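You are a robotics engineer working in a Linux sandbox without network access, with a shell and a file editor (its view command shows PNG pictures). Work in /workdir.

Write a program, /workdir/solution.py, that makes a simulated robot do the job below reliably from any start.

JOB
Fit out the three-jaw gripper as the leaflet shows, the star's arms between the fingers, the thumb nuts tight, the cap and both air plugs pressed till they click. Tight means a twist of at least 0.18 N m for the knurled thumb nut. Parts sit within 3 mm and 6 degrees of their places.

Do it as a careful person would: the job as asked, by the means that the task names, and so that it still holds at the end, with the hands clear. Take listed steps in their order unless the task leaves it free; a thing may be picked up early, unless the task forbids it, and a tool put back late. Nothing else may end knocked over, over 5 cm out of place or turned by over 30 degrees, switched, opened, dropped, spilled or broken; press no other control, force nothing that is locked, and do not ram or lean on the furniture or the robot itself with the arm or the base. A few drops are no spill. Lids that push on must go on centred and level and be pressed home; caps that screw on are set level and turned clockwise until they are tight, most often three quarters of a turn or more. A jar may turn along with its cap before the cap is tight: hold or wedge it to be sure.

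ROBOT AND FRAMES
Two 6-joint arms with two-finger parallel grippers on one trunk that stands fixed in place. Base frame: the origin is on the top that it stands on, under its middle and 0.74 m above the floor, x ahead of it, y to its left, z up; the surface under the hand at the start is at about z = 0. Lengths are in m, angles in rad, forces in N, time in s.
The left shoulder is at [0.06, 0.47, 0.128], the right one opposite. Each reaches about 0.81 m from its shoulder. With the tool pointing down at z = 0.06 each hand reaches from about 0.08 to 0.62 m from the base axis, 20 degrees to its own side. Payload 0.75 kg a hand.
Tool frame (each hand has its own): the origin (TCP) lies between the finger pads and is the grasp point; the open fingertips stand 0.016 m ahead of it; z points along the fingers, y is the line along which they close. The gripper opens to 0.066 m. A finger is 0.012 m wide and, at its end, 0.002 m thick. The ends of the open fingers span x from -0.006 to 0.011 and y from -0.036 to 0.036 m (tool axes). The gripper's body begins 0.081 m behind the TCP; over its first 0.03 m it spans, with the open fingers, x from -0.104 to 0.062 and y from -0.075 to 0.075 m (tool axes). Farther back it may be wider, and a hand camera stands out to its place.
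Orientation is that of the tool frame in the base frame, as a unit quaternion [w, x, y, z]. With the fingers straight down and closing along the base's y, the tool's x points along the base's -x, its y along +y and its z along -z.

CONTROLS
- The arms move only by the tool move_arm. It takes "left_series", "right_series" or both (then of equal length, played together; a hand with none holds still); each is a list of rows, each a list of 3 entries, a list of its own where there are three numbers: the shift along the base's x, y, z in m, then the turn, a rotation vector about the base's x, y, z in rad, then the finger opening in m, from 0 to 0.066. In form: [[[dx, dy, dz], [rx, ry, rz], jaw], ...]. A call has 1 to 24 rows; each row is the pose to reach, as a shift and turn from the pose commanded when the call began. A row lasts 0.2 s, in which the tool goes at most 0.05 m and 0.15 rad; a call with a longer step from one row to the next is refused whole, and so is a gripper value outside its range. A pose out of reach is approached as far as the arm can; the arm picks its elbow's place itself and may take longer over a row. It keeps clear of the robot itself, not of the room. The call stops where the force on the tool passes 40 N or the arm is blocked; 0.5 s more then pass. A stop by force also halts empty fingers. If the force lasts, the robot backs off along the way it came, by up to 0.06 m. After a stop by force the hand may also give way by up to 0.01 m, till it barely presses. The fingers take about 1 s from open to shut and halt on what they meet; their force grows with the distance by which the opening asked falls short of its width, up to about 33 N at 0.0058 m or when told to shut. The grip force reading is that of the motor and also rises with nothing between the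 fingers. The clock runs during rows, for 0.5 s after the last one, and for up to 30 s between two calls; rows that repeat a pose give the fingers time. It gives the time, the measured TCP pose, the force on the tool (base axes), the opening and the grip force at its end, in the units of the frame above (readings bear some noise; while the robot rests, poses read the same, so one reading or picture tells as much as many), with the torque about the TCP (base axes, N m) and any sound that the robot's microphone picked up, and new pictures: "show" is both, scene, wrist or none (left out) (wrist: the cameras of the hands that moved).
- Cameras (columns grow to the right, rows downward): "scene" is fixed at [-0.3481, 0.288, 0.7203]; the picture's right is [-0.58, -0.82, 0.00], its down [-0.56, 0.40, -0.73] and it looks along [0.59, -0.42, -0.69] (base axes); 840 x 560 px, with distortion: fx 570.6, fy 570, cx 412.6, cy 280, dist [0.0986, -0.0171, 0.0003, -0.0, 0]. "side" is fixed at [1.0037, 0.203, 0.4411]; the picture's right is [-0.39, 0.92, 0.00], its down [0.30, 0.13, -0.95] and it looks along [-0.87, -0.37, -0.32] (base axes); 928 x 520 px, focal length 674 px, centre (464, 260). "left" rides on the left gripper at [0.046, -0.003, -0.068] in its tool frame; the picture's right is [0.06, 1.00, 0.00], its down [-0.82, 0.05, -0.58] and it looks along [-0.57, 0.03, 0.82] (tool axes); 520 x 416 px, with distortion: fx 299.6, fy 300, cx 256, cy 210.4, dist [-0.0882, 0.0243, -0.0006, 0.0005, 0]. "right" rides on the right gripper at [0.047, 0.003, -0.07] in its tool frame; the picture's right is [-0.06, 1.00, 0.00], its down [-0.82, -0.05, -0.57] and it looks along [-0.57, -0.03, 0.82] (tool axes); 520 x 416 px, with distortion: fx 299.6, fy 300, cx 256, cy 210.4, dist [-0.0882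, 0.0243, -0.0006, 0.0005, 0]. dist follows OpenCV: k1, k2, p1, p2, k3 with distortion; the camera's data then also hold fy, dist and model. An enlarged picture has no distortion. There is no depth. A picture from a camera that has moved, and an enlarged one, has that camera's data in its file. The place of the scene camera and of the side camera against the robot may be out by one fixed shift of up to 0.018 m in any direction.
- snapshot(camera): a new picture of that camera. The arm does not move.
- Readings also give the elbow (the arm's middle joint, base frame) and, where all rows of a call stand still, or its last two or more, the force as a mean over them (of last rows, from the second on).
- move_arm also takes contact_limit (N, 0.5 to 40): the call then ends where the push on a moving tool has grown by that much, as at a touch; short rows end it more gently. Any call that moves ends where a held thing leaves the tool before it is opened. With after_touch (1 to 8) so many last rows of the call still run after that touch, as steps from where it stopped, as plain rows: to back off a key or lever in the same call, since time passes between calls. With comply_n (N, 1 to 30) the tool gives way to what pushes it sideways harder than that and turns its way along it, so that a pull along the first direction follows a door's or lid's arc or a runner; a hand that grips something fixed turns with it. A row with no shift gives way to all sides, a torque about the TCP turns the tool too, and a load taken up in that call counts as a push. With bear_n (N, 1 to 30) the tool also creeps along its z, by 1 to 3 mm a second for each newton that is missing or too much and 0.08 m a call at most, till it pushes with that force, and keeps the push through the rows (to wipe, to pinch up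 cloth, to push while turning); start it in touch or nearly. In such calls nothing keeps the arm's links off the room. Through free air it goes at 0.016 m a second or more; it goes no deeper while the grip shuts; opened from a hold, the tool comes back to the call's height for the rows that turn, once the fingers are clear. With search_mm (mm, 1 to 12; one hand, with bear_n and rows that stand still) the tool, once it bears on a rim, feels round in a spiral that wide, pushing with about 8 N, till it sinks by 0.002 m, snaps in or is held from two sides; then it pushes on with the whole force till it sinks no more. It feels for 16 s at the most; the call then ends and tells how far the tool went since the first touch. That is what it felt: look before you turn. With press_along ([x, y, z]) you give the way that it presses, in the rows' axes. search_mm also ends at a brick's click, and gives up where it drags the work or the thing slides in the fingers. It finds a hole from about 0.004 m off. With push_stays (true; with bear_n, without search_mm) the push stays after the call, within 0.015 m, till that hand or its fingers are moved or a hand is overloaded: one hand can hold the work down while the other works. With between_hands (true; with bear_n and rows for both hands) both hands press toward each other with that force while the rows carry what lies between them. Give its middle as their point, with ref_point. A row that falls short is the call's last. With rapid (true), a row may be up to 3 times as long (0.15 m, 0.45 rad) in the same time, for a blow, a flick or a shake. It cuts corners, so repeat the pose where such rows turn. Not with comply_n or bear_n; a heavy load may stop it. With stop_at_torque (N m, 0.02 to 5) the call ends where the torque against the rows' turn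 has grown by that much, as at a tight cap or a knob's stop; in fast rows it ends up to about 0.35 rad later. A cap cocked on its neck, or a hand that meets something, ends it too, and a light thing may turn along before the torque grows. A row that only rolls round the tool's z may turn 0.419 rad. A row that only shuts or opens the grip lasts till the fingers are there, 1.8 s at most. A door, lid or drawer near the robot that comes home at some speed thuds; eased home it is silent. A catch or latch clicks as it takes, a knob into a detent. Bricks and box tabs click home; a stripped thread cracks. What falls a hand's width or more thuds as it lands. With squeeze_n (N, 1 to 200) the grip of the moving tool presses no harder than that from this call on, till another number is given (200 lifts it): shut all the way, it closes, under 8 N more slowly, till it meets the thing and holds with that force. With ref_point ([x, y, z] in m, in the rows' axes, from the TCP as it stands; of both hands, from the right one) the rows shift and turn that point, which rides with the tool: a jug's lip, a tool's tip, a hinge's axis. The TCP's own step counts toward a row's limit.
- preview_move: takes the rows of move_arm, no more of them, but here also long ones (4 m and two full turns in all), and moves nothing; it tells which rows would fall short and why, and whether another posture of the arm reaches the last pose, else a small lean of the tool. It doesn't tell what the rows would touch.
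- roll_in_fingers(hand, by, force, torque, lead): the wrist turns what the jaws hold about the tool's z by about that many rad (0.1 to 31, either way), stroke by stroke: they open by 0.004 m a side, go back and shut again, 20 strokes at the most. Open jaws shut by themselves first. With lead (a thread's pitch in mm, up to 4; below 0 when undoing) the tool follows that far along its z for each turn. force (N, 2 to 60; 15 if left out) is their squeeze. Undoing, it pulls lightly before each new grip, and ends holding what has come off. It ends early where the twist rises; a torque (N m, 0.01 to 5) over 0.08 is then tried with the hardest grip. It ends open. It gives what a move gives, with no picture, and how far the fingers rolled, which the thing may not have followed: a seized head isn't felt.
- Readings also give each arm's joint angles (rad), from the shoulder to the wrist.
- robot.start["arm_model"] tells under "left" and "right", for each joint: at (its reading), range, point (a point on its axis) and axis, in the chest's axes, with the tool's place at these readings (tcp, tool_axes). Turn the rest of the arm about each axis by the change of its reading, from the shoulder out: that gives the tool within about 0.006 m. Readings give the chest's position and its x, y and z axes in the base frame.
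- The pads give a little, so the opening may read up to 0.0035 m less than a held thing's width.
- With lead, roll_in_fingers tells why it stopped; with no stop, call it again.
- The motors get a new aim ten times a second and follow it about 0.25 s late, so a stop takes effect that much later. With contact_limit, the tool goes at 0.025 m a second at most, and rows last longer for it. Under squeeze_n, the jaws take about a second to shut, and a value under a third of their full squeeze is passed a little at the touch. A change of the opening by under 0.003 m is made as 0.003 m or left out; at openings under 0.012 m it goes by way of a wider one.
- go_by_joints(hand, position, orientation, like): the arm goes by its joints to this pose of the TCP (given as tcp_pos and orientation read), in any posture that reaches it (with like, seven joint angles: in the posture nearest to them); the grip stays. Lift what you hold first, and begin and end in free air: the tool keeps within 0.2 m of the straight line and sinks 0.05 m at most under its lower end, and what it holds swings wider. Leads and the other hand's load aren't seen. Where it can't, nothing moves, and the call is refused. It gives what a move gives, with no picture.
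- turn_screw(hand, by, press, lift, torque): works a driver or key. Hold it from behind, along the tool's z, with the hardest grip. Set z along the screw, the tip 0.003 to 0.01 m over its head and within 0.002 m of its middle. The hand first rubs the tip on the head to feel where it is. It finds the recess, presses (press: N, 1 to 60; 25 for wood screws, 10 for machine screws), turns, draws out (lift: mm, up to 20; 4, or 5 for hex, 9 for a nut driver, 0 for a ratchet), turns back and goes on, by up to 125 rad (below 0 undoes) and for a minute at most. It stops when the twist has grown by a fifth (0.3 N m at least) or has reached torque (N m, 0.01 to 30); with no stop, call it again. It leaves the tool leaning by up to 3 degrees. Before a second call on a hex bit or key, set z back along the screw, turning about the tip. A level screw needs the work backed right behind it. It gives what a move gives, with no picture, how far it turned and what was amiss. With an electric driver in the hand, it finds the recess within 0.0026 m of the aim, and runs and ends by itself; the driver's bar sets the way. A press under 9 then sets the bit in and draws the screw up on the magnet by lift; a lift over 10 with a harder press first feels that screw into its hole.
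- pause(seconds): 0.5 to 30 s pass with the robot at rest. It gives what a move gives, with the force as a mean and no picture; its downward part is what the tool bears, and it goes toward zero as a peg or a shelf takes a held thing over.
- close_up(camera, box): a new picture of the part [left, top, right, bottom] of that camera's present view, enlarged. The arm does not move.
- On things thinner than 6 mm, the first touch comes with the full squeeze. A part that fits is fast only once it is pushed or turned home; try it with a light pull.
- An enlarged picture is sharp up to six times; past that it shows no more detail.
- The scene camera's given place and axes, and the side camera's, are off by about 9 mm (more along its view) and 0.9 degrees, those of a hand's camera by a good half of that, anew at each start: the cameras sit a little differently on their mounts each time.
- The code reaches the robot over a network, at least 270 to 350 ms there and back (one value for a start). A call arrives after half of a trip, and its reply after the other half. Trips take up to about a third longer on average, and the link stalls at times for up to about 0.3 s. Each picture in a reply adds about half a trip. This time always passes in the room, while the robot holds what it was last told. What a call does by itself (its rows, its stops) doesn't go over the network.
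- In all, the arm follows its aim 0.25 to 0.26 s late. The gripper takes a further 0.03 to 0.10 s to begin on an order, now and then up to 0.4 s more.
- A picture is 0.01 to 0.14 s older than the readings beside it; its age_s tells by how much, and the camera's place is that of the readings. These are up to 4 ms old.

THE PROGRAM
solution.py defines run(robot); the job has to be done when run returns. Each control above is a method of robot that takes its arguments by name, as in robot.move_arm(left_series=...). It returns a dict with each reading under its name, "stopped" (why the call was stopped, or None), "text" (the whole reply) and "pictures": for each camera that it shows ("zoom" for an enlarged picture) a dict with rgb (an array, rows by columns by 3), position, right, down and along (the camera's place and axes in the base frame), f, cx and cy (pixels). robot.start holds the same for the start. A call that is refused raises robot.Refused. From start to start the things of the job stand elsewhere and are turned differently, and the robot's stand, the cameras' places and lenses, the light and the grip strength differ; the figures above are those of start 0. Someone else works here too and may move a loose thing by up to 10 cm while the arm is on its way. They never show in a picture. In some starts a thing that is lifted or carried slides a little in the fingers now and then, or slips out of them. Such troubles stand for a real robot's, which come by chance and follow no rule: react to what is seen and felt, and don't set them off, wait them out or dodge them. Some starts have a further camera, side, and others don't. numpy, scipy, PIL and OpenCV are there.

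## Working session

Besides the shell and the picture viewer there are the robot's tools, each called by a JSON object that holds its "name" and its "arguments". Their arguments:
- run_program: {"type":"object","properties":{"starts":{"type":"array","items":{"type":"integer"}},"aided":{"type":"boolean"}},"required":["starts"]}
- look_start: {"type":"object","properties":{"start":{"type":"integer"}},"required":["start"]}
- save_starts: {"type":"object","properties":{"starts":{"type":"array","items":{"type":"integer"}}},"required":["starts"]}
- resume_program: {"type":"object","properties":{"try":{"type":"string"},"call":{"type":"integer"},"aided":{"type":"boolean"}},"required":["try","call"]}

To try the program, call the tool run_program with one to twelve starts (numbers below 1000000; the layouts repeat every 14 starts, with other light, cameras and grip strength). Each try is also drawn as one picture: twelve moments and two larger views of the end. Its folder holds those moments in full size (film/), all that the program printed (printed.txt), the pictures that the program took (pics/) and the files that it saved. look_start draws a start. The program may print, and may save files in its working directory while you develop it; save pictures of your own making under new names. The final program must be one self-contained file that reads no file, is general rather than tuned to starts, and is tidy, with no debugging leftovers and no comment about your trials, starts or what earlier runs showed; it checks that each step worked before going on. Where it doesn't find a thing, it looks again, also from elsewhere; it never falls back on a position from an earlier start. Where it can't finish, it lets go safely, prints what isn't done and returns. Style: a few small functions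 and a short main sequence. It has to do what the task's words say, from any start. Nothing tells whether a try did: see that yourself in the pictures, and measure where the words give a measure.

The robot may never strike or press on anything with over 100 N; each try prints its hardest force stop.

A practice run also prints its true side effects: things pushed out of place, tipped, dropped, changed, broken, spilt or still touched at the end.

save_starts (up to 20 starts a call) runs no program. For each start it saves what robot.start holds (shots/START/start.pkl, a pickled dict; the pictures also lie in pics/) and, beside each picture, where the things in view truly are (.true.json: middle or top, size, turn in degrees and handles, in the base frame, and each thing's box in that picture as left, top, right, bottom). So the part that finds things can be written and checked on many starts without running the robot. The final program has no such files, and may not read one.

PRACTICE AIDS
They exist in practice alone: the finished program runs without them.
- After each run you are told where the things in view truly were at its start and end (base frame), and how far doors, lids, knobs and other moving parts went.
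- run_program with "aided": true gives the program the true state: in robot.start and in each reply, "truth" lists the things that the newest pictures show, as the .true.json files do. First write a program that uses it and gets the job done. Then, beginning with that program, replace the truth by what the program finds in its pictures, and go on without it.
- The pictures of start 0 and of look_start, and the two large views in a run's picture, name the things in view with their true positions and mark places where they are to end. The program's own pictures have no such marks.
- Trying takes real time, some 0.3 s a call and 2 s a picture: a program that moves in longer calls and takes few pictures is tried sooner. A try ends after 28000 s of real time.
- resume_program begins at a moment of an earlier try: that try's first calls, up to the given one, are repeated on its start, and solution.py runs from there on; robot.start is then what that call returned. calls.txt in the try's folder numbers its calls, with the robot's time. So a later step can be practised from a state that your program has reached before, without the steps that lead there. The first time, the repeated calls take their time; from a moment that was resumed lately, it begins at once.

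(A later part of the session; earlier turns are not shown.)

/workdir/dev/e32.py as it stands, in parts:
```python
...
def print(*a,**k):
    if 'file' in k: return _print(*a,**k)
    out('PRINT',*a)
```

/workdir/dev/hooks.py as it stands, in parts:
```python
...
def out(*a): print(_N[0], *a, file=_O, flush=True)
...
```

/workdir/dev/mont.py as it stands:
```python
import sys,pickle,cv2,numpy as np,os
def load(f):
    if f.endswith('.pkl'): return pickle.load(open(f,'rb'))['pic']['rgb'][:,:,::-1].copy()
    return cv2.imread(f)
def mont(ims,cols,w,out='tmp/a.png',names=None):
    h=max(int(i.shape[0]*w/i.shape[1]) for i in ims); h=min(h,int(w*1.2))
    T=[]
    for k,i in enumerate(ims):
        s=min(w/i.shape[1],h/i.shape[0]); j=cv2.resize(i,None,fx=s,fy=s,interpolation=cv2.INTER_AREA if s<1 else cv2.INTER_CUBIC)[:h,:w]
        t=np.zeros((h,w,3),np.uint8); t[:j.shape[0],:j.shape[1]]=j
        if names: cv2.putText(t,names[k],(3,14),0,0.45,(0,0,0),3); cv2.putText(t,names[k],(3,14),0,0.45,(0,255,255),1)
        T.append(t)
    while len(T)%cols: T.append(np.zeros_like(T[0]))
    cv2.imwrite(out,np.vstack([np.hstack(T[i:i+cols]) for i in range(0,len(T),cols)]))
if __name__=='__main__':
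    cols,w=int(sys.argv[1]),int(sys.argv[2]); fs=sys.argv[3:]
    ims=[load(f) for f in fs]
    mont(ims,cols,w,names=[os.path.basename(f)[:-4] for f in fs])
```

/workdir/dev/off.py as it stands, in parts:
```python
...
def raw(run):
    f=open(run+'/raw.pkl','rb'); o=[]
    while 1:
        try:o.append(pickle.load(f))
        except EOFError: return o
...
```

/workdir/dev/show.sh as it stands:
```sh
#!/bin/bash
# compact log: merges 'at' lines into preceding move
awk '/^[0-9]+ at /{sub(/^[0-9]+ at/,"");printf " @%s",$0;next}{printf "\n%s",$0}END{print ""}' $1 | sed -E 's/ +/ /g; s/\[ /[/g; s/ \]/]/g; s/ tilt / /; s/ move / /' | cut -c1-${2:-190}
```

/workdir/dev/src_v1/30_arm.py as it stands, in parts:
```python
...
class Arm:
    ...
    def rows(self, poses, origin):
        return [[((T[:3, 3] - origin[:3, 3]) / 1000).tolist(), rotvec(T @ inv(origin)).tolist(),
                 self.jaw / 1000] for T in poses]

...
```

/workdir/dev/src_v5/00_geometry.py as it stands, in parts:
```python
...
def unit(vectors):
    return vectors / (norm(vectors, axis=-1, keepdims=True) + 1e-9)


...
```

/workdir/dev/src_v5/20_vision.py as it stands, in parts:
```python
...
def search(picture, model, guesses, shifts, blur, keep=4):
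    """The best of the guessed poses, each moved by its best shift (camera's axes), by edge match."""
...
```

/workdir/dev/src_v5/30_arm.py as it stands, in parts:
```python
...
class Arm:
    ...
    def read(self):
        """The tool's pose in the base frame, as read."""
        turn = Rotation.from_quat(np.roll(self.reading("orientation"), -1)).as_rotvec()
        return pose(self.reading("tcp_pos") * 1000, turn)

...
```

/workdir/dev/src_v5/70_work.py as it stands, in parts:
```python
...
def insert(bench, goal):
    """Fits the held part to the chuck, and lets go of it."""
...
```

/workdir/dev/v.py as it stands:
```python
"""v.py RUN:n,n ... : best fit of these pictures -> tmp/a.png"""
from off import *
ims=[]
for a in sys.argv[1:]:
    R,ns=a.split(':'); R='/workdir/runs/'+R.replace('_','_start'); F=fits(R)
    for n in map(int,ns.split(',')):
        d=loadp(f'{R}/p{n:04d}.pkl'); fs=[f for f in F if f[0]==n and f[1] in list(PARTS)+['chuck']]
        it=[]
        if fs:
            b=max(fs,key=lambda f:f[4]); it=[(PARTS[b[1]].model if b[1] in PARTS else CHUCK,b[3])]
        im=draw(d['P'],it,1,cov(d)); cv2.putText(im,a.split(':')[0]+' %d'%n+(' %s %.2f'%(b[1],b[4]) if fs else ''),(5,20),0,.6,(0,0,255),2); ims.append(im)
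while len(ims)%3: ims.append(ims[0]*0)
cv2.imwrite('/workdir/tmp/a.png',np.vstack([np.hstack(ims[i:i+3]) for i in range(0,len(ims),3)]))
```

View /workdir/runs/022_start48/film.png

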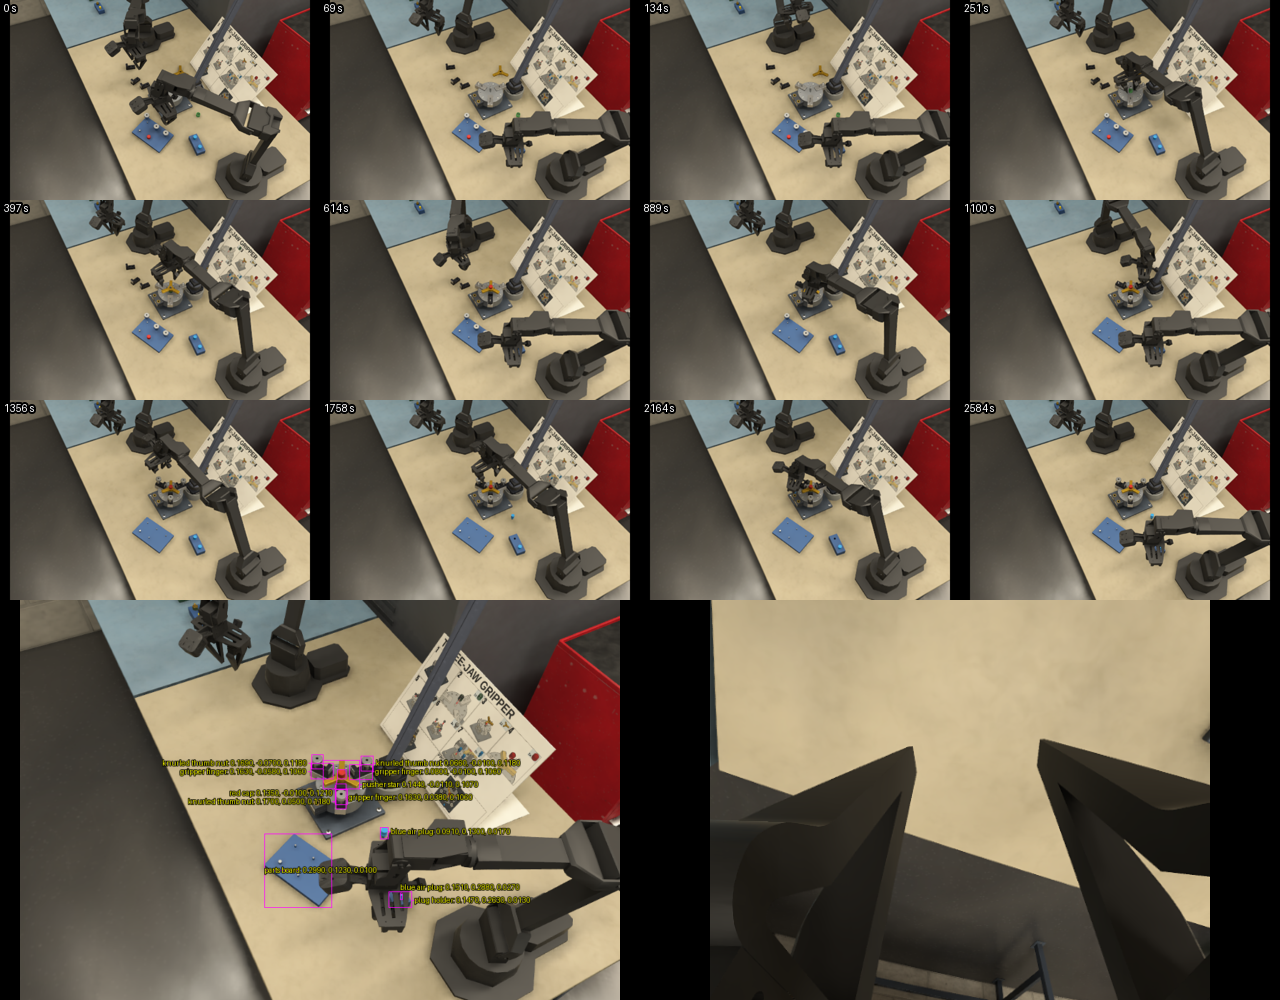

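```bash
cd /workdir; awk '$1>=876 && $1<=990' runs/022_start48/out.txt > tmp/x.txt; dev/show.sh tmp/x.txt 175 | sed 's/ \. l / /' | grep -v RECOG | head -120
```

```text
876 24 t1657 [47.7 94.1 193.2] [-1.5 -2.8] F [-2.6 9. -4.1] tz0.00 w-42 gap 14.3 
877 22 t1663 [80.1 -20.3 149.7] [0.2 -0.1] F [3.1 -7.7 3.8] tz-0.02 w-72 gap 14.3 
878 1 t1664 [79.7 -19.3 133.6] [0.2 0.1] F [2.8 -9.2 3.7] tz-0.01 w-72 gap 14.3 
879 inspect 0.42 [3.9 -0.1 38.6] [0. -0.1 0.] [0.1 0.1 -0.]
880 trim [0.6] [0.3 -0.8 -0.7] [0. -0.4 0.]
881 1 t1666 [79.3 -20.5 129.6] [0.1 -0.1] F [1.5 -7.9 3.9] tz-0.01 w-72 gap 14.3 @ [-0.5 -0.7 32.2] [-0.3 -0.1 0.2]
882 1 t1668 [79.4 -20.6 124.9] [0.1 -0.1] F [2.7 -7.2 3.9] tz0.00 w-72 gap 14.3 @ [-0.4 -0.8 27.5] [-0.3 -0.1 0.1]
883 1 t1668 [79.3 -19.8 123.5] [0. -0.] F [2. -5.3 3.7] tz0.01 w-72 gap 14.3 @ [-0.6 0.1 26.1] [-0.1 0. -0.3]
884 1 t1670 [79.6 -20.8 122.2] [0.1 -0.4] F [0.3 -2. 4.4] tz-0.02 w-72 gap 14.3 @ [-0.3 -1.1 24.8] [-0.5 -0.1 -0.4]
885 1 t1671 [80.1 -20.1 119.2] [0.1 -0.2] F [1.1 -3.9 3.8] tz-0.03 w-72 gap 14.3 @ [0.2 -0.4 21.8] [-0.4 -0.1 -0.3]
886 1 t1672 [81. -19.6 117.1] [0.3 0.1] F [0.7 -2.1 3.4] tz-0.01 w-72 gap 14.3 @ [1.3 0.3 19.7] [-0. -0.3 0.2]
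887 1 t1673 [80.2 -19.9 114.7] [0. 0.1] F [-0.6 4.7 -0.7] tz0.01 w-72 gap 14.3 @ [0.3 -0. 17.3] [-0. 0. 0.3]
888 1 t1674 [80.3 -19.8 113.9] [0. 0.1] F [1.4 -3.6 3.7] tz-0.01 w-72 gap 14.3 @ [0.4 0.1 16.5] [-0. 0. 0.3]
889 1 t1675 [80.2 -19.9 112.1] [0. 0.1] F [0.6 -2.3 4.3] tz-0.03 w-72 gap 14.3 @ [0.4 0. 14.7] [-0. 0. 0.2]
890 1 t1676 [80.1 -20. 110.8] [0.2 0.1] F [0.4 -0.4 4.7] tz0.01 w-72 gap 14.3 @ [0.3 -0. 13.4] [-0. -0.2 -0.1]
891 1 t1677 [79.5 -19.7 107.] [0.1 0.2] F [0.5 -3.4 4.1] tz0.00 w-72 gap 14.3 @ [-0.3 0.3 9.6] [0.1 -0.1 -0.1]
892 1 t1679 [79.5 -19.8 103.6] [-0. 0.2] F [1.9 -2.9 3.9] tz-0.02 w-72 gap 14.3 @ [-0.4 0.2 6.2] [0.1 0.1 -0.2]
893 1 t1680 [79.5 -19.6 100.5] [-0. 0.2] F [0.9 -2.8 3.7] tz0.00 w-72 gap 14.3 @ [-0.4 0.4 3.1] [0.1 0.1 -0.1]
894 1 t1681 [79.4 -19.4 97.3] [0.1 0.1] F [2.8 -10.4 13.6] tz-0.06 w-72 gap 14.3 @ [-0.4 0.6 -0.1] [-0.1 -0.1 0.1]
895 1 t1682 [79.5 -19.7 97.2] [0.2 -0.3] F [2.2 -5.8 14.1] tz-0.03 w-72 gap 14.3 @ [-0.3 0. -0.2] [-0.4 -0.2 0.1]
896 1 t1683 [79.5 -19.8 97.2] [0.2 -0.3] F [2.6 -6.2 18.4] tz-0.04 w-72 gap 14.3 @ [-0.3 -0.1 -0.2] [-0.4 -0.2 0.1]
897 1 t1684 [79.5 -19.8 97.] [0.2 -0.4] F [-4. 9.4 11.5] tz-0.02 w-72 gap 14.3 @ [-0.3 -0.1 -0.4] [-0.5 -0.2 -0.]
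898 1 t1685 [79.5 -19.9 97.] [0.2 -0.4] F [-0.4 1.7 20.5] tz-0.03 w-72 gap 14.3 @ [-0.3 -0.2 -0.4] [-0.5 -0.2 -0.]
899 1 t1686 [79.5 -19.9 96.9] [0.2 -0.4] F [-5. 15.6 16.4] tz-0.01 w-72 gap 14.3 @ [-0.3 -0.2 -0.5] [-0.5 -0.2 -0.2]
900 1 t1687 [79.5 -19.8 96.8] [0.2 -0.4] F [-3.4 10.6 20.] tz-0.09 w-72 gap 14.3 @ [-0.3 -0.2 -0.6] [-0.5 -0.2 -0.2]
901 1 t1688 [79.5 -19.8 96.7] [-0. -0.4] F [-4.7 14.7 23.1] tz-0.10 w-72 gap 14.3 @ [-0.4 -0.2 -0.7] [-0.5 0.1 -0.]
902 1 t1690 [79.7 -20. 96.2] [-0. -0.4] F [-6.8 21.3 21.7] tz-0.08 w-72 gap 14.3 @ [-0.2 -0.4 -1.2] [-0.5 0.1 0.1]
903 1 t1691 [79.8 -20.2 96.1] [-0. -0.] F [-8. 25.2 24.1] tz-0.03 w-72 gap 14.3 @ [-0.1 -0.3 -1.2] [-0.2 0.1 -0.]
904 1 t1692 [79.8 -20.3 96.2] [0.1 -0.] F [-4.4 12.9 34.5] tz-0.08 w-72 gap 14.3 @ [-0.1 -0.4 -1.2] [-0.2 -0.1 -0.]
904 LOWER plug False
905 1 t1693 [79.9 -20.1 96.4] [-0.1 0.4] F [-2.5 7.8 12.7] tz0.02 w-72 gap 14.3 
906 1 t1694 [79.8 -19.6 96.5] [-0.1 0.8] F [-1.2 4. 5.7] tz0.09 w-72 gap 14.3 
907 6 t1696 [78. -16.9 124.5] [-0.4 2.5] F [-2.8 8.1 -4.6] tz0.00 w-73 gap 14.3 
908 inspect 0.43 [3.3 -0.5 37.8] [-0.6 -0.4 -0.8] [1.3 -1.6 -0.]
909 trim [0.57] [0.3 -0.2 1.] [0.1 -0.1 0.]
910 1 t1698 [79.3 -21. 125.2] [-0.4 1.3] F [2.4 -10. 2.6] tz0.01 w-72 gap 14.3 @ [-0.3 -0.7 28.6] [-0.2 -1.2 0.]
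911 1 t1700 [79.8 -21.5 124.5] [-1. 1.1] F [2.2 -6.9 3.5] tz-0.03 w-71 gap 14.3 @ [-0.2 -1.3 28.] [-0.4 -0.6 -0.1]
912 1 t1701 [79.8 -20.3 119.5] [-1.5 1.1] F [2.7 -6.9 2.8] tz0.00 w-71 gap 14.3 @ [-0.5 -0.1 23.] [-0.4 -0.1 -0.1]
913 1 t1702 [79.6 -18.8 119.] [-1.7 1.3] F [-5.3 13.2 -2.4] tz0.00 w-71 gap 14.3 @ [-0.8 1.5 22.5] [-0.1 0.1 -0.1]
914 1 t1703 [80. -19.4 119.1] [-1.6 1.3] F [-2.3 4.1 1.2] tz-0.01 w-71 gap 14.3 @ [-0.3 0.9 22.6] [-0.2 0. -0.1]
915 1 t1704 [80.2 -19.4 115.7] [-1.7 1.5] F [-3.2 8.3 -0.5] tz-0.04 w-71 gap 14.3 @ [-0.2 1. 19.3] [0.1 0.1 0.2]
916 1 t1705 [80.5 -19.8 113.8] [-1.7 1.6] F [-2.9 9.3 -0.6] tz-0.03 w-71 gap 14.3 @ [0.1 0.7 17.4] [0.2 0.1 0.3]
917 1 t1706 [81. -20.8 113.8] [-1.7 1.3] F [-1.7 3.1 1.1] tz0.01 w-71 gap 14.3 @ [0.6 -0.5 17.3] [-0.2 0.1 0.3]
918 1 t1707 [81.5 -20.4 113.5] [-1.5 1.3] F [-3.6 10.7 -1.5] tz0.03 w-71 gap 14.3 @ [1.2 -0.1 17.1] [-0.2 -0.1 0.2]
919 1 t1708 [81.6 -21.4 113.4] [-1.2 1.2] F [1.8 -5.2 4.5] tz-0.01 w-71 gap 14.3 @ [1.5 -1.2 17.] [-0.3 -0.3 -0.1]
920 1 t1709 [80.2 -20. 113.1] [-1.7 1.5] F [-3.1 10.5 -1.1] tz0.03 w-71 gap 14.3 @ [-0.2 0.4 16.7] [0.1 0.1 -0.3]
921 1 t1710 [80.3 -20.3 112.3] [-1.7 1.5] F [-1.3 5.5 -0.1] tz-0.01 w-71 gap 14.3 @ [-0.1 0.1 15.9] [0.1 0.1 -0.4]
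922 1 t1712 [80.5 -21. 106.3] [-1.6 1.4] F [2.3 -6. 4.4] tz-0.06 w-71 gap 14.3 @ [0.2 -0.6 9.9] [-0. 0. 0.]
923 1 t1713 [80.2 -20.7 104.4] [-1.6 1.4] F [0.7 -3. 5.2] tz-0.06 w-71 gap 14.3 @ [-0.1 -0.4 8.] [-0. 0. -0.]
924 1 t1714 [80.5 -20.9 103.2] [-1.6 1.5] F [-1.7 3.7 1.9] tz0.01 w-71 gap 14.3 @ [0.2 -0.5 6.8] [0.1 0. -0.]
925 1 t1715 [80.5 -20.8 101.7] [-1.6 1.5] F [-0.3 -0.2 6.] tz-0.08 w-71 gap 14.3 @ [0.2 -0.3 5.3] [0.1 0. 0.1]
926 1 t1716 [80.5 -20.6 98.7] [-1.6 1.5] F [0.8 -0.5 4.7] tz-0.01 w-71 gap 14.3 @ [0.2 -0.2 2.3] [0.1 0. 0.1]
927 1 t1717 [80.4 -20.7 97.6] [-1.6 1.5] F [1.5 -3.1 15.4] tz-0.08 w-71 gap 14.3 @ [0.1 -0.2 1.1] [0.1 0. 0.]
928 1 t1718 [80.4 -20.7 97.4] [-1.5 1.3] F [2.4 -1.7 17.9] tz-0.03 w-71 gap 14.3 @ [0.1 -0.4 1.] [-0.2 -0.1 0.]
929 1 t1719 [80.3 -20.5 97.3] [-1.4 0.8] F [1.2 -0.3 19.7] tz-0.08 w-71 gap 14.3 @ [0.1 -0.5 0.8] [-0.6 -0.2 -0.1]
930 1 t1720 [80.3 -20.5 97.3] [-1.4 0.7] F [0.4 2.7 22.7] tz-0.11 w-71 gap 14.3 @ [0.1 -0.6 0.8] [-0.7 -0.2 -0.]
931 1 t1721 [80.3 -20.4 97.3] [-1.4 0.7] F [-5. 19.8 15.5] tz0.00 w-71 gap 14.3 @ [0.1 -0.5 0.8] [-0.7 -0.2 -0.]
932 1 t1722 [80.2 -20.6 97.2] [-1.4 1.1] F [-6. 21.1 16.9] tz-0.04 w-71 gap 14.3 @ [-0. -0.4 0.8] [-0.4 -0.2 -0.1]
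933 1 t1724 [80.2 -20.6 97.2] [-1.5 1.1] F [-1.1 6.9 30.5] tz-0.14 w-71 gap 14.3 @ [-0.1 -0.5 0.7] [-0.4 -0.1 -0.1]
934 1 t1724 [80.2 -20.6 97.2] [-1.5 1.1] F [-7.8 22.7 26.7] tz-0.15 w-71 gap 14.3 @ [-0.1 -0.5 0.7] [-0.4 -0.1 -0.1]
935 1 t1726 [80.2 -20.6 97.2] [-1.5 1.1] F [-5.3 17.3 32.3] tz-0.16 w-71 gap 14.3 @ [-0.1 -0.5 0.7] [-0.4 -0.1 -0.1]
936 1 t1727 [80.5 -20.4 97.6] [-1.5 1.2] F [-2.2 8.4 -1.8] tz0.02 w-71 gap 14.3 stopped in row 1 (left hand): the force on the tool passed its limit a 
936 PRINT Trying again: the left arm stopped in row 1 (left hand): the force on the tool passed its limit at 45 N (the readings are from after the stop); the commanded pose is
937 24 t1733 [25. 44.4 184.3] [-3.9 0.3] F [3.8 -12.2 3.2] tz0.01 w-29 gap 14.3 
938 24 t1739 [-49.3 131.3 90.4] [0.1 1.4] F [1. -1.3 3.8] tz0.00 w16 gap 14.3 
939 1 t1740 [-49.4 131.3 75.] [0.1 1.4] F [0.1 -1.7 3.9] tz-0.06 w16 gap 14.3 
940 inspect 0.43 [3.3 -0.4 37.6] [-0. 0.1 -0.2] [-0.5 -0.3 -0.]
941 6 t1743 [-49.8 133.7 43.7] [1.1 1.5] F [0.4 -1.1 4.1] tz0.01 w14 gap 14.3 
942 2 t1744 [-50. 134.7 37.9] [1.1 1.5] F [1.2 -0.7 4.8] tz0.01 w14 gap 14.3 
943 1 t1745 [-50. 134.6 37.8] [1.1 1.5] F [-0.3 1.2 13.6] tz0.00 w14 gap 14.3 
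944 1 t1746 [-50.2 137.1 38.1] [1. 2.3] F [-0.4 3.3 -0.3] tz0.02 w14 gap 14.3 
945 1 t1748 [-50.2 137.9 38.1] [1.2 2.6] F [-0.9 2.8 -0.4] tz0.04 w14 gap 32.3 
946 8 t1750 [-49.3 133.7 84.9] [1.5 2.3] F [0. 1.1 -5.3] tz-0.01 w14 gap 32.3 
947 24 t1756 [16.7 9.3 220.2] [-1.6 0.3] F [-3. 13.5 -5.3] tz-0.01 w4 gap 66.0 
948 2 t1757 [17.4 9.1 220.3] [-1.6 0.1] F [-2.5 10.6 -4.6] tz-0.04 w4 gap 66.0 
949 0 t1758 [17.8 8.3 218.2] [-1.6 0.3] F [-1. 0.3 2.5] tz0.00 w4 gap 66.0 
950 trim [0.59] [0.7 2.5 -0.] [-0.1 0.6 -0.1]
951 SIGHT plug 0.24 0.0 [-1.7 2.6 9.4] [-4.3 -5.1 -0.1]
953 PLAN plug cpu 5 ('left', 'tilt 10/10', 'from', '[-49.1 138.9 0.4] lean 0 yaw -85', 'to', '[76. -20. 58.8] lean 0 yaw -45')
954 24 t1772 [-49.1 146. 196.1] [0.6 -8.5] F [0.1 -7.5 2.9] tz0.04 w0 gap 31.0 
955 7 t1774 [-49.7 147.3 92.4] [0.6 -9.6] F [-0.1 -1.4 3.4] tz0.00 w1 gap 31.0 
957 3 t1779 [-49.2 144.4 61.6] [0.8 -10.2] F [-0.2 -1.2 4.1] tz0.00 w-1 gap 31.0 
958 4 t1781 [-49.4 141.1 43.7] [0.9 -10.3] F [0.9 -1.7 4.] tz-0.03 w-1 gap 31.0 
959 1 t1782 [-49.4 140.5 40.7] [0.8 -10.3] F [-0.1 -1.4 4.7] tz-0.03 w-0 gap 31.0 
960 1 t1783 [-50.5 141.7 36.9] [0.9 -9.8] F [-0.3 3. 1.1] tz0.00 w-1 gap 31.0 
961 1 t1784 [-50.5 141.4 36.9] [0.9 -9.8] F [0.6 1.8 2.8] tz-0.01 w-1 gap 31.0 
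962 1 t1786 [-49.9 141.5 36.6] [1.1 -9.7] F [-1. 3.6 2.2] tz0.00 w-1 gap 31.0 
963 1 t1787 [-49.5 140.7 36.4] [0.5 -9.9] F [-1.2 4.5 2.7] tz-0.03 w0 gap 31.0 
964 1 t1788 [-49.1 140.6 36.2] [0.7 -9.9] F [-0.3 3.9 1.1] tz0.02 w0 gap 14.3 
965 7 t1790 [-48.4 139.2 76.] [0.9 -10.2] F [0. 1. -5.9] tz0.00 w-1 gap 14.3 
966 inspect 0.32 [7.5 -0.2 34.] [0.4 0.1 -0.3] [0.7 0.1 -0.1]
967 24 t1797 [43.7 20.6 188.9] [4. -8.3] F [-3. 10.5 -4.4] tz-0.01 w-20 gap 14.3 
968 11 t1800 [77.6 -21.2 145.2] [7.4 -6.1] F [0.8 -1.7 4.3] tz-0.03 w-30 gap 14.3 
969 1 t1801 [76.2 -20.1 127.9] [7.3 -6.2] F [1.1 -4.6 2.7] tz-0.02 w-31 gap 14.3 
970 inspect 0.48 [7.4 -0.2 34.2] [-0. 0.1 0.2] [-0. 0.1 0.]
971 trim [0.66] [0.3 0.7 -0.8] [-0.2 -0.1 0.3]
972 1 t1804 [76.8 -20.5 125.9] [7.5 -6.9] F [0.5 -2.8 4.3] tz0.03 w-31 gap 14.3 @ [-0.1 0.4 32.1] [-0.3 -0.1 0.2]
973 1 t1805 [76.9 -21.1 120.8] [7.4 -6.9] F [0.5 -2.4 4.9] tz0.01 w-31 gap 14.3 @ [-0. -0.2 27.] [-0.3 0. 0.2]
974 1 t1806 [76.8 -21.1 114.1] [7.3 -6.5] F [-0.7 0.2 2.] tz0.00 w-31 gap 14.3 @ [-0.2 0.1 20.4] [0.1 0.1 0.2]
975 1 t1807 [77. -21.2 111.7] [7.4 -6.5] F [0.2 -4.1 3.4] tz-0.02 w-31 gap 14.3 @ [0.1 -0.1 18.] [0.1 0. 0.2]
976 1 t1808 [76.8 -20.9 109.5] [7.4 -6.5] F [0.5 -3.2 3.5] tz0.03 w-31 gap 14.3 @ [-0.1 0.2 15.8] [0.1 0. 0.2]
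977 1 t1809 [76.8 -21. 106.8] [7.4 -6.7] F [0.7 -3.6 3.6] tz0.00 w-30 gap 14.3 @ [-0. 0.1 13.1] [-0. -0.1 -0.4]
978 1 t1810 [77.1 -21.2 105.6] [7.4 -6.8] F [0.1 -2.4 4.1] tz-0.01 w-31 gap 14.3 @ [0.2 -0.2 11.9] [-0.1 0. -0.1]
979 1 t1811 [77. -21.3 102.4] [7.4 -6.8] F [1. -0.1 5.3] tz-0.05 w-31 gap 14.3 @ [0. -0.3 8.7] [-0.1 0. -0.1]
980 1 t1812 [77.1 -21.5 98.3] [7.4 -6.8] F [-0.1 -1. 4.2] tz0.00 w-31 gap 14.3 @ [0.2 -0.5 4.6] [-0.1 0. -0.1]
981 1 t1814 [76.9 -21. 97.9] [7.4 -6.8] F [2.6 -3.9 14.7] tz-0.01 w-31 gap 14.3 @ [-0. 0. 4.2] [-0.1 0. -0.1]
982 1 t1815 [76.9 -21. 98.] [7.5 -6.8] F [-1. 6.5 9.3] tz-0.04 w-31 gap 14.3 @ [0. -0. 4.2] [-0.2 -0.1 0.2]
983 1 t1816 [76.8 -21. 97.9] [7.5 -6.8] F [-1.5 3. 18.3] tz-0.08 w-31 gap 14.3 @ [-0.1 -0. 4.1] [-0.2 -0.1 0.2]
984 1 t1817 [76.8 -21. 97.8] [7.4 -6.9] F [-1.2 3.7 21.8] tz-0.07 w-31 gap 14.3 @ [-0.1 -0.1 4.1] [-0.3 -0. 0.2]
985 1 t1818 [76.8 -21.1 97.8] [7.6 -7.1] F [-2.4 10.2 21.8] tz-0.08 w-31 gap 14.3 @ [-0. -0.3 4.1] [-0.5 -0.2 -0.1]
986 1 t1819 [76.8 -21.1 97.8] [7.6 -7.1] F [-3. 9.6 25.5] tz-0.06 w-31 gap 14.3 @ [-0. -0.3 4.1] [-0.5 -0.2 -0.1]
987 1 t1820 [76.7 -21.1 97.7] [7.6 -7.1] F [-7.1 21.9 21.5] tz-0.09 w-31 gap 14.3 @ [-0.1 -0.3 4.] [-0.5 -0.2 -0.1]
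988 1 t1821 [76.7 -21.1 97.8] [7.6 -7.] F [-5.6 17.5 29.6] tz-0.09 w-31 gap 14.3 @ [-0.1 -0.3 4.] [-0.4 -0.2 -0.1]
989 1 t1822 [76.7 -21.1 97.7] [7.5 -7.1] F [-7.2 24.1 30.] tz-0.18 w-31 gap 14.3 @ [-0.2 -0.3 4.] [-0.4 -0.1 -0.2]
990 1 t1824 [77.1 -21. 98.] [7.5 -7.1] F [-0.5 3.6 1.] tz-0.02 w-31 gap 14.3 stopped in row 1 (left hand): the force on the tool passed its limit a 
990 PRINT Trying again: the left arm stopped in row 1 (left hand): the force on the tool passed its limit at 40 N (the readings are from after the stop); the commanded pose is
```

```bash
cd /workdir; cat > dev/t46.py <<'E'
import glob,re,sys
for R in sorted(glob.glob('/workdir/runs/%s_*'%sys.argv[1])):
    L=open(R+'/out.txt').read().split('\n'); print(R[-2:])
    for i,l in enumerate(L):
        if ' LOWER '+sys.argv[2] in l or 'force on the tool' in l and '   . ' in l:
            j=i-1; rows=[]
            while not ' trim ' in L[j]:
                if ' at [' in L[j]:
                    z=re.search(r'at \[([^]]*)\]',L[j])[1].split(); F=re.search(r'F \[([^]]*)\]',L[j-1])[1].split(); tz=re.search(r'\[([^]]*)\]',L[j-1])[1].split()[2]
                    if float(F[2])>8 or 'heard' in L[j-1]: rows.insert(0,'%.0f:%.0f'%(float(z[2]),float(F[2]))+('!' if 'heard' in L[j-1] else ''))
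                    if 'last' not in dir() or last is None: last=(z,tz)
                j-=1
            print('  ',l.split()[0],l.split()[-1][:5],'held',re.search(r'\[([^]]*)\]',L[j-2] if 'inspect' in L[j-2] else L[j-1])[1].split(),'end',' '.join(last[0]),'tool',last[1],' '.join(rows)); last=None
E
python3 dev/t46.py 022 plug | cut -c1-220; cd dev; python3 v.py 022_48:879,880,970,971,951,1023
```

```text
42
   790 True held ['7.7', '-0.4', '41.3'] end 1. -0.9 -0.5 tool 100.4 1:8 1:11 1:12 1:11 1:18 0:23 -0:22!
   837 True held ['7.8', '-0.6', '37.8'] end 0.6 -0.6 -1. tool 96.3 1:10 1:13 1:16 1:12 1:9 1:10 1:15 1:21 0:22 0:21 -1:19!
43
   817 True held ['8.9', '0.9', '36.'] end 0.9 -0.7 -0.8 tool 94.9 1:8 1:8 1:15 1:17 1:22 -1:22!
   862 True held ['7.4', '0.9', '36.5'] end 0.4 0. 0.7 tool 96.8 11:9 3:8 2:17 2:18 2:14 2:22 2:16 2:16 1:18!
44
   795 False held ['2.3', '1.4', '38.5'] end 0.7 -0.9 14.4 tool 111.8 15:10 14:14
   831 True held ['2.3', '1.5', '38.5'] end -0.1 -0.6 0.5 tool 97.8 1:15 1:17 1:19 1:14 1:14 1:15 1:25 0:26!
   877 True held ['1.8', '1.6', '36.8'] end 0.1 -0.6 -0.2 tool 95.4 0:9 0:16 0:18 -0:22 0:17 -0:25 -0:25 -0:22!
45
   779 True held ['8.1', '1.', '37.5'] end 1.6 -0.5 -2.2 tool 95. -0:14 -0:13 -0:12 -0:12 -0:16 -0:21 -0:22 -0:23 -2:24!
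   824 True held ['1.9', '1.', '36.7'] end 0.5 0.3 -2.4 tool 93.1 -0:13 -0:17 -0:20 -0:20 -0:17 -0:20 -0:22 -1:24 -2:28!
46
   786 True held ['2.6', '-1.', '38.5'] end 0.6 -0. -1.6 tool 95.7 0:17 0:19 -0:20 -0:19 -0:19 -0:24 -0:24 -2:28!
   830 True held ['0.2', '-1.9', '39.3'] end 0.7 -0.9 -1.2 tool 96.9 -1:14 -1:21 -1:23 -1:18!
47
   790 True held ['2.6', '0.6', '38.'] end 0.1 -0.5 -0.7 tool 96.1 0:16 0:18 0:20 0:20 0:18 0:25 0:22 -1:21!
   829 True held ['2.3', '0.9', '39.'] end 0.3 -0.6 -1.3 tool 96.5 -0:12 -0:20 -0:23 -0:26 -1:28!
48
   904 False held ['3.9', '-0.1', '38.6'] end -0.1 -0.4 -1.2 tool 96.2 -0:14 -0:14 -0:18 -0:12 -0:20 -0:16 -1:20 -1:23 -1:22 -1:24 -1:34
   936 a held ['3.3', '-0.5', '37.8'] end -0.1 -0.5 0.7 tool 97.2 1:15 1:18 1:20 1:23 1:16 1:17 1:30 1:27 1:32
   990 a held ['7.4', '-0.2', '34.2'] end -0.2 -0.3 4. tool 97.7 4:15 4:9 4:18 4:22 4:22 4:26 4:22 4:30 4:30
   1040 a held ['7.8', '-0.', '36.9'] end -0.5 -0.1 0.6 tool 97.1 1:11 1:16 1:20 1:15 1:21 1:24 1:26 1:23 1:29
   1091 a held ['8.5', '0.1', '36.9'] end 0. -0.1 0.2 tool 96.8 0:9 0:18 0:20 0:21 0:24 0:24 0:21 0:27 0:34
   1140 a held ['8.9', '-0.1', '37.1'] end -0. -0.4 0.2 tool 97. 0:15 0:17 0:20 0:15 0:17 0:19 0:23 0:24 0:25
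   1188 a held ['8.2', '0.', '37.'] end -0.2 -0.2 0.8 tool 97.5 1:9 1:15 1:18 1:20 1:22 1:21 1:18 1:22 1:28 1:34
   1242 a held ['9.3', '-0.3', '33.1'] end -0.4 -0.7 4.2 tool 97.3 4:10 4:16 4:18 4:21 4:18 4:26 4:22 4:27 4:25 4:26
   1293 a held ['9.6', '-0.4', '36.8'] end -0.8 -0.4 0.3 tool 97. 1:15 1:17 0:19 0:22 0:25 0:18 0:24 0:24 0:24
   1343 a held ['9.2', '0.1', '35.4'] end -0.3 -0.1 2.2 tool 97.4 2:9 2:16 2:18 2:20 2:17 2:19 2:19 2:21 2:24
   1394 a held ['7.6', '-0.1', '34.5'] end -0.3 -0.2 3.9 tool 98. 15:10 4:12 4:17 4:19 4:20 4:24 4:26 4:28 4:27 4:30
49
   673 True held ['2.9', '0.4', '40.9'] end 0.4 -0.4 -1.5 tool 98.2 0:9 0:15 0:12 0:18 0:17 0:24 -0:21 -0:25 -0:22 -2:27!
   713 True held ['2.8', '0.3', '38.3'] end 0.6 0. -3. tool 94.1 -0:8 -0:19 -0:21 -1:25 -1:22 -1:23 -3:21!
50
   857 False held ['2.', '-0.3', '36.9'] end -0.8 -0.5 15.4 tool 111.1 16:8 15:12
   896 True held ['2.4', '-0.4', '37.'] end 1.1 -0.1 -4.5 tool 91.3 1:13 1:18 1:19 1:21 1:23 1:19 1:18 1:20 0:25 -1:27 -4:27!
   936 True held ['2.3', '-0.7', '38.5'] end 0.7 0.1 -1.3 tool 96. 0:10 0:14 0:16 0:22 -0:23 -0:22 -0:24 -1:27!
51
   758 True held ['3.6', '-0.2', '37.4'] end -0.2 -0.5 -1.2 tool 95. 1:9 0:15 0:18 0:14 0:12 0:15 0:17 0:20 0:24 0:26 -1:26!
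   804 True held ['2.3', '-0.', '38.8'] end 0.2 -0.4 -2.5 tool 95. 0:10 0:17 0:16 -0:21 -0:22 -0:25 -0:22 -0:23 -2:25!
52
   761 False held ['8.4', '0.2', '38.2'] end -1.3 -0.6 15.8 tool 113.7 16:14
   791 True held ['8.7', '0.1', '38.1'] end 1.6 -0.7 -0.6 tool 97.3 1:12 1:16 1:18 1:14 1:12 1:14 1:16 1:16 -1:25!
   835 False held ['3.3', '0.2', '37.9'] end 0.9 -1.3 15.9 tool 112.6 16:12
   874 True held ['3.4', '0.2', '37.9'] end 0.8 -0.2 1. tool 97.7 2:9 2:15 2:18 2:20 2:21 2:20 2:16 2:19 2:20 2:27 1:29!
53
   720 True held ['7.6', '0.3', '38.4'] end 0.8 -0.6 -0.8 tool 97.1 0:15 1:14 1:14 1:20 1:15 1:18 0:23 0:21 -1:24!
   760 True held ['1.9', '0.5', '36.4'] end 0.5 -1. -1.5 tool 93.7 -0:12 -0:18 -1:22 -1:25 -1:26 -2:25!Traceback (most recent call last):
  File "/workdir/dev/v.py", line 7, in <module>
    d=loadp(f'{R}/p{n:04d}.pkl'); fs=[f for f in F if f[0]==n and f[1] in list(PARTS)+['chuck']]
  File "/workdir/dev/off.py", line 8, in loadp
    d=pickle.load(open(f,'rb')); d['P']=Picture(d['pic']); d['cam']=d['tool']@d['eye']; return d
                  ~~~~^^^^^^^^
FileNotFoundError: [Errno 2] No such file or directory: '/workdir/runs/022_start48/p1023.pkl'
```

View /workdir/tmp/a.png

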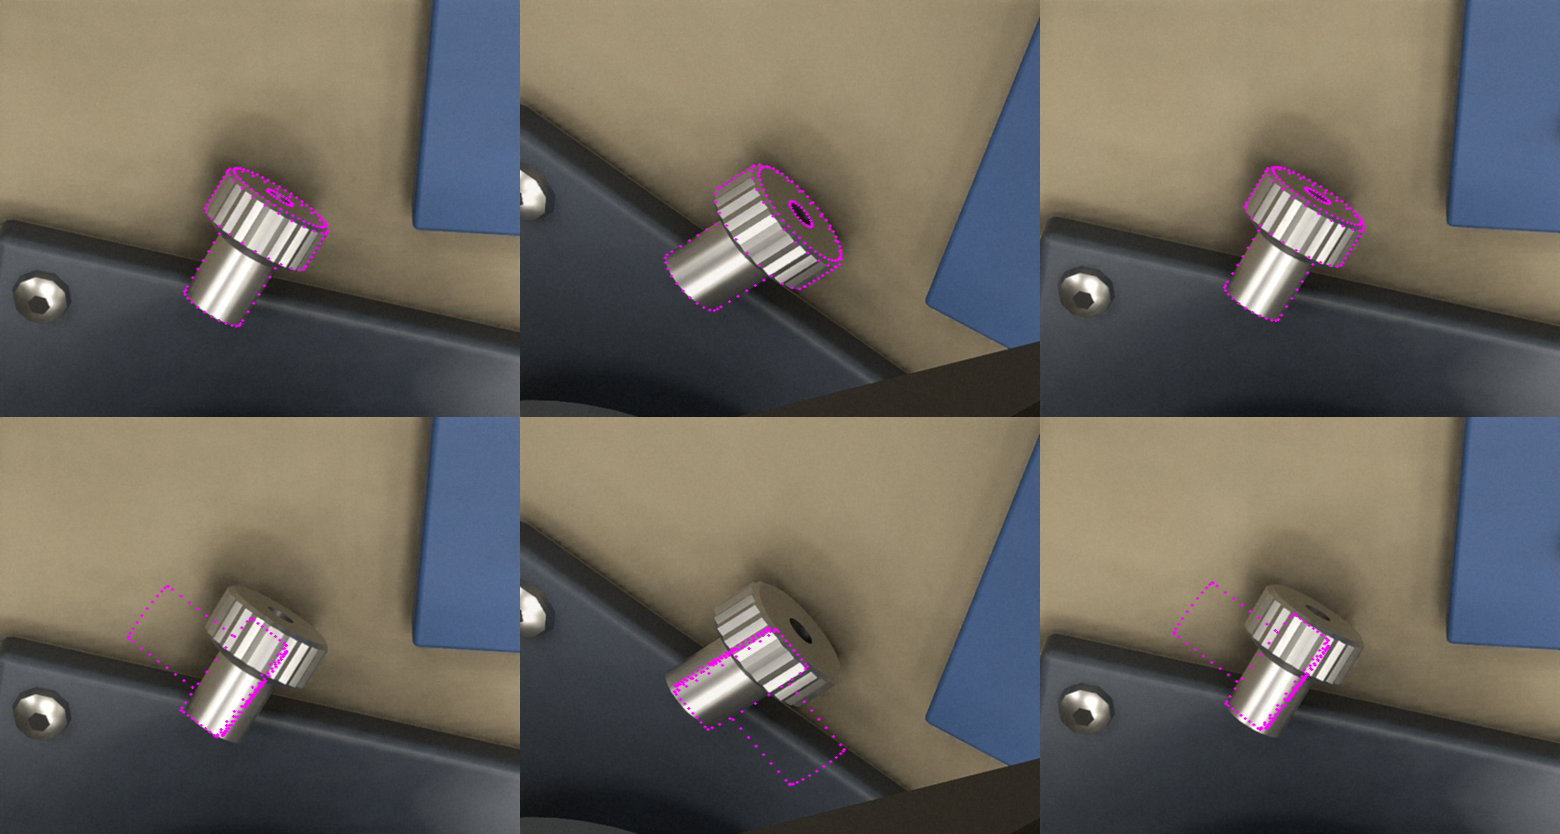

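```bash
cd /workdir; cat > dev/t47.py <<'E'
from off import *
import re
for R in sorted(glob.glob('/workdir/runs/%s_*'%sys.argv[1])):
    L=raw(R); txt=open(R+'/out.txt').read()
    ends=[int(m[1]) for m in re.finditer(r'^(\d+) (LOWER plug|   \. .*force on the tool)',txt,re.M)]
    D={n:(side,c,k,rep) for n,side,c,k,rep in L}
    for e in ends[:4]:
        side=D[e][0]; ns=[n for n in range(e-14,e+1) if D[n][1]=='move_arm']
        Fs=np.array([D[n][3][side+'_contact_force'] for n in ns]); P=np.array(D[e][3][side+'_tcp_pos']); sh=np.array([.06,.47*(1 if side=='left' else -1)]); rad=unit(P[:2]-sh)
        k=np.argmax(Fs[:,2]>8)
        if len(Fs)-k<4: continue
        print(R[-2:],e,side[0],'r%.0f'%(1000*norm(P[:2]-sh)),' '.join('%.0f/%.0f/%.0f'%(F[2],F[:2]@rad,F[:2]@[-rad[1],rad[0]]) for F in Fs[k:]),'CLICK' if 'heard' in D[e][3]['text'] else '')
E
cd dev; python3 t47.py 022; python3 t47.py 017;  python3 v.py 022_48:879,880,970,971,951,950
```

```text
42 790 l r589 8/19/0 11/17/1 12/16/1 11/13/0 1/-13/-1 4/-13/-0 5/-19/-1 8/-19/-0 18/3/-0 23/7/1 22/3/0 CLICK
42 837 l r569 10/10/-0 13/12/-1 16/10/-1 12/3/0 9/-13/0 10/-17/-1 15/-13/-0 21/-3/-1 22/-4/-1 21/-17/-1 19/-21/-1 CLICK
43 817 l r594 8/-8/-0 8/-19/-0 15/-8/1 17/-10/0 22/-3/1 22/-6/-1 CLICK
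43 862 l r573 9/-4/-0 4/1/0 8/-3/-0 17/3/-1 18/2/-2 14/-11/-1 22/-2/-1 16/-16/-1 16/-25/0 18/-28/-0 CLICK
44 831 l r523 15/11/-0 17/9/-2 19/9/-1 14/-6/0 14/-12/-0 15/-14/1 25/4/-1 26/1/-1 CLICK
44 877 l r486 9/4/0 16/7/1 18/7/0 22/2/-0 17/-16/1 25/-3/1 25/-10/1 22/-21/1 CLICK
45 779 l r522 14/5/-1 13/0/0 12/-7/1 12/-11/1 16/-16/2 21/-6/0 22/-12/0 23/-13/1 24/-16/1 CLICK
45 824 l r482 13/3/1 17/3/-1 20/2/0 20/-3/0 17/-14/-0 20/-15/-0 22/-20/1 24/-21/1 28/-14/0 CLICK
46 786 l r476 17/7/1 19/5/-0 20/-1/1 19/-6/-0 19/-15/-0 24/-10/0 24/-18/-0 28/-11/1 CLICK
46 830 l r439 14/3/1 21/3/1 23/1/0 18/-2/0 CLICK
47 790 l r493 16/9/-1 18/6/1 20/4/0 20/-2/-0 18/-8/1 25/-3/0 22/-13/-1 21/-19/0 CLICK
47 829 l r457 12/-0/-0 20/3/-0 23/3/1 26/-1/-0 28/1/0 CLICK
48 904 l r526 14/11/-0 14/6/0 18/7/1 12/-10/-1 20/-2/0 16/-16/-0 20/-11/-0 23/-15/-0 22/-22/-0 24/-26/-0 34/-14/-0 
48 936 l r526 15/3/1 18/2/2 20/1/1 23/-2/1 16/-20/1 17/-22/0 30/-7/1 27/-24/-1 32/-18/-0 -2/-9/0 
48 990 l r527 15/4/1 9/-7/1 18/-3/-1 22/-4/-0 22/-10/1 26/-10/-0 22/-23/-1 30/-18/-0 30/-25/-0 1/-4/1 
48 1040 l r527 11/-0/-0 16/1/1 20/-3/-1 15/-16/1 21/-11/-0 24/-11/1 26/-15/-0 23/-29/1 29/-26/-1 1/-4/-0 
49 673 l r525 9/1/1 15/6/1 12/-5/1 18/-1/1 17/-11/1 24/-2/1 21/-12/0 25/-11/2 22/-23/-0 27/-11/0 CLICK
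49 713 l r486 8/-8/1 19/2/0 21/-2/0 25/-2/0 22/-10/1 23/-9/1 21/-21/1 CLICK
50 896 l r522 13/1/1 18/2/1 19/3/1 21/-0/1 23/-0/1 19/-15/1 18/-21/2 20/-23/-0 25/-20/1 27/-14/2 27/-12/3 CLICK
50 936 l r484 10/-0/0 14/-1/1 16/-3/-0 22/-2/-0 23/-4/-0 22/-12/-1 24/-10/1 27/-12/1 CLICK
51 758 l r519 9/8/0 15/9/0 18/6/1 14/-3/-0 12/-13/1 15/-11/-0 17/-16/0 20/-14/0 24/-14/1 26/-15/1 26/-13/1 CLICK
51 804 l r481 10/3/-1 17/3/1 16/-3/1 21/1/1 22/-7/2 25/-6/-0 22/-19/1 23/-21/-0 25/-18/1 CLICK
52 791 l r573 12/5/-0 16/4/0 18/3/-1 14/-8/1 12/-15/2 14/-23/2 16/-21/1 16/-23/2 25/-6/1 CLICK
52 874 l r532 9/4/1 15/10/1 18/6/1 20/6/1 21/2/1 20/-7/1 16/-19/0 19/-23/1 20/-23/0 27/-15/1 29/-19/1 CLICK
53 720 l r525 15/3/-1 14/0/-0 14/-7/0 20/-3/-0 15/-18/2 18/-20/2 23/-9/-0 21/-17/1 24/-21/-1 CLICK
53 760 l r485 12/-2/-0 18/2/-1 22/1/-0 25/-1/-1 26/-2/0 25/-7/-1 CLICK
28 752 l r584 12/2/-2 6/4/-2 9/5/-2 16/10/-1 18/10/-2 19/4/-2 14/-9/-2 12/-21/-3 22/-0/-1 19/-11/-2 26/-0/-2 CLICK
28 806 l r570 12/11/-1 6/-3/-1 13/2/0 8/-5/0 9/-15/-0 19/0/1 17/-11/-0 18/-11/0 24/-1/-0 CLICK
29 805 l r592 8/18/1 10/18/1 11/16/1 6/-0/1 6/-2/1 3/-15/0 6/-10/1 13/1/1 13/-7/2 12/-15/1 14/-20/1 25/2/2 29/3/1 CLICK
29 853 l r573 11/12/-1 3/-4/-0 13/5/-1 5/-14/-1 7/-16/0 9/-20/-0 11/-19/0 18/-9/-0 18/-15/1 22/-9/-0 24/-13/-1 CLICK
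31 773 l r520 11/11/0 9/0/-0 6/-10/1 8/-10/-1 12/-14/0 16/-7/1 17/-11/1 24/-5/1 27/-2/1 CLICK
33 732 l r492 14/4/2 17/4/2 20/3/2 18/-5/1 25/2/2 22/-10/1 20/-19/2 24/-16/1 25/-22/2 CLICK
33 773 l r457 10/4/1 4/4/1 4/3/1 2/1/1 4/3/1 13/4/1 17/3/0 20/2/0 24/1/-0 21/-9/1 23/-8/1 25/-13/1 CLICK
35 820 l r525 10/4/-0 7/-0/0 8/-2/1 7/-2/1 7/-2/0 16/4/1 18/1/0 19/1/1 12/-18/0 14/-20/-0 16/-21/1 20/-18/1 24/-14/0 23/-23/-0 27/-16/1 CLICK
35 862 l r487 10/-1/1 18/4/-0 20/2/1 22/-3/1 19/-11/-0 24/-7/0 22/-19/1 23/-17/1 27/-13/0 CLICK
36 689 l r525 18/4/-0 16/-3/-1 16/-10/0 22/-5/-1 20/-14/-2 19/-21/-1 24/-13/-1 CLICK
36 733 l r485 14/6/1 16/5/1 19/3/1 22/0/0 20/-10/1 18/-17/-0 28/-5/0 22/-19/0 CLICK
37 720 l r518 15/5/1 16/6/1 19/1/1 18/-6/0 16/-13/-1 19/-13/-0 23/-9/0 19/-22/-0 28/-11/0 24/-28/-1 CLICK
37 760 l r480 17/4/-0 14/-3/1 17/-5/1 19/-9/-0 26/-3/1 CLICK
39 692 l r526 14/6/0 16/2/-1 17/-1/0 16/-9/1 17/-13/1 21/-7/-0 21/-14/1 21/-15/1 22/-17/1 CLICK
39 735 l r486 10/5/0 10/0/2 18/2/0 21/1/0 15/-15/1 22/-8/1 20/-18/1 23/-17/2 25/-14/2 29/-14/1 CLICK
40 743 l r484 16/3/0 18/0/0 14/-10/1 24/-2/-0 23/-7/1 22/-12/0 22/-21/1 26/-14/2 CLICK
40 783 l r446 14/3/-1 17/3/1 16/-10/0 22/-6/-0 23/-11/2 24/-12/0 25/-12/1 CLICK
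41 827 l r524 9/5/0 4/-12/1 13/-1/-1 19/0/0 21/1/0 18/-10/-1 17/-20/-0 23/-14/1 29/-10/-0 CLICK
41 891 l r486 10/1/1 5/2/1 4/2/2 5/-1/1 4/-1/1 9/-3/1 16/1/1 20/-1/0 17/-10/2 18/-15/1 25/-7/2 24/-16/1 24/-20/2 CLICK
```

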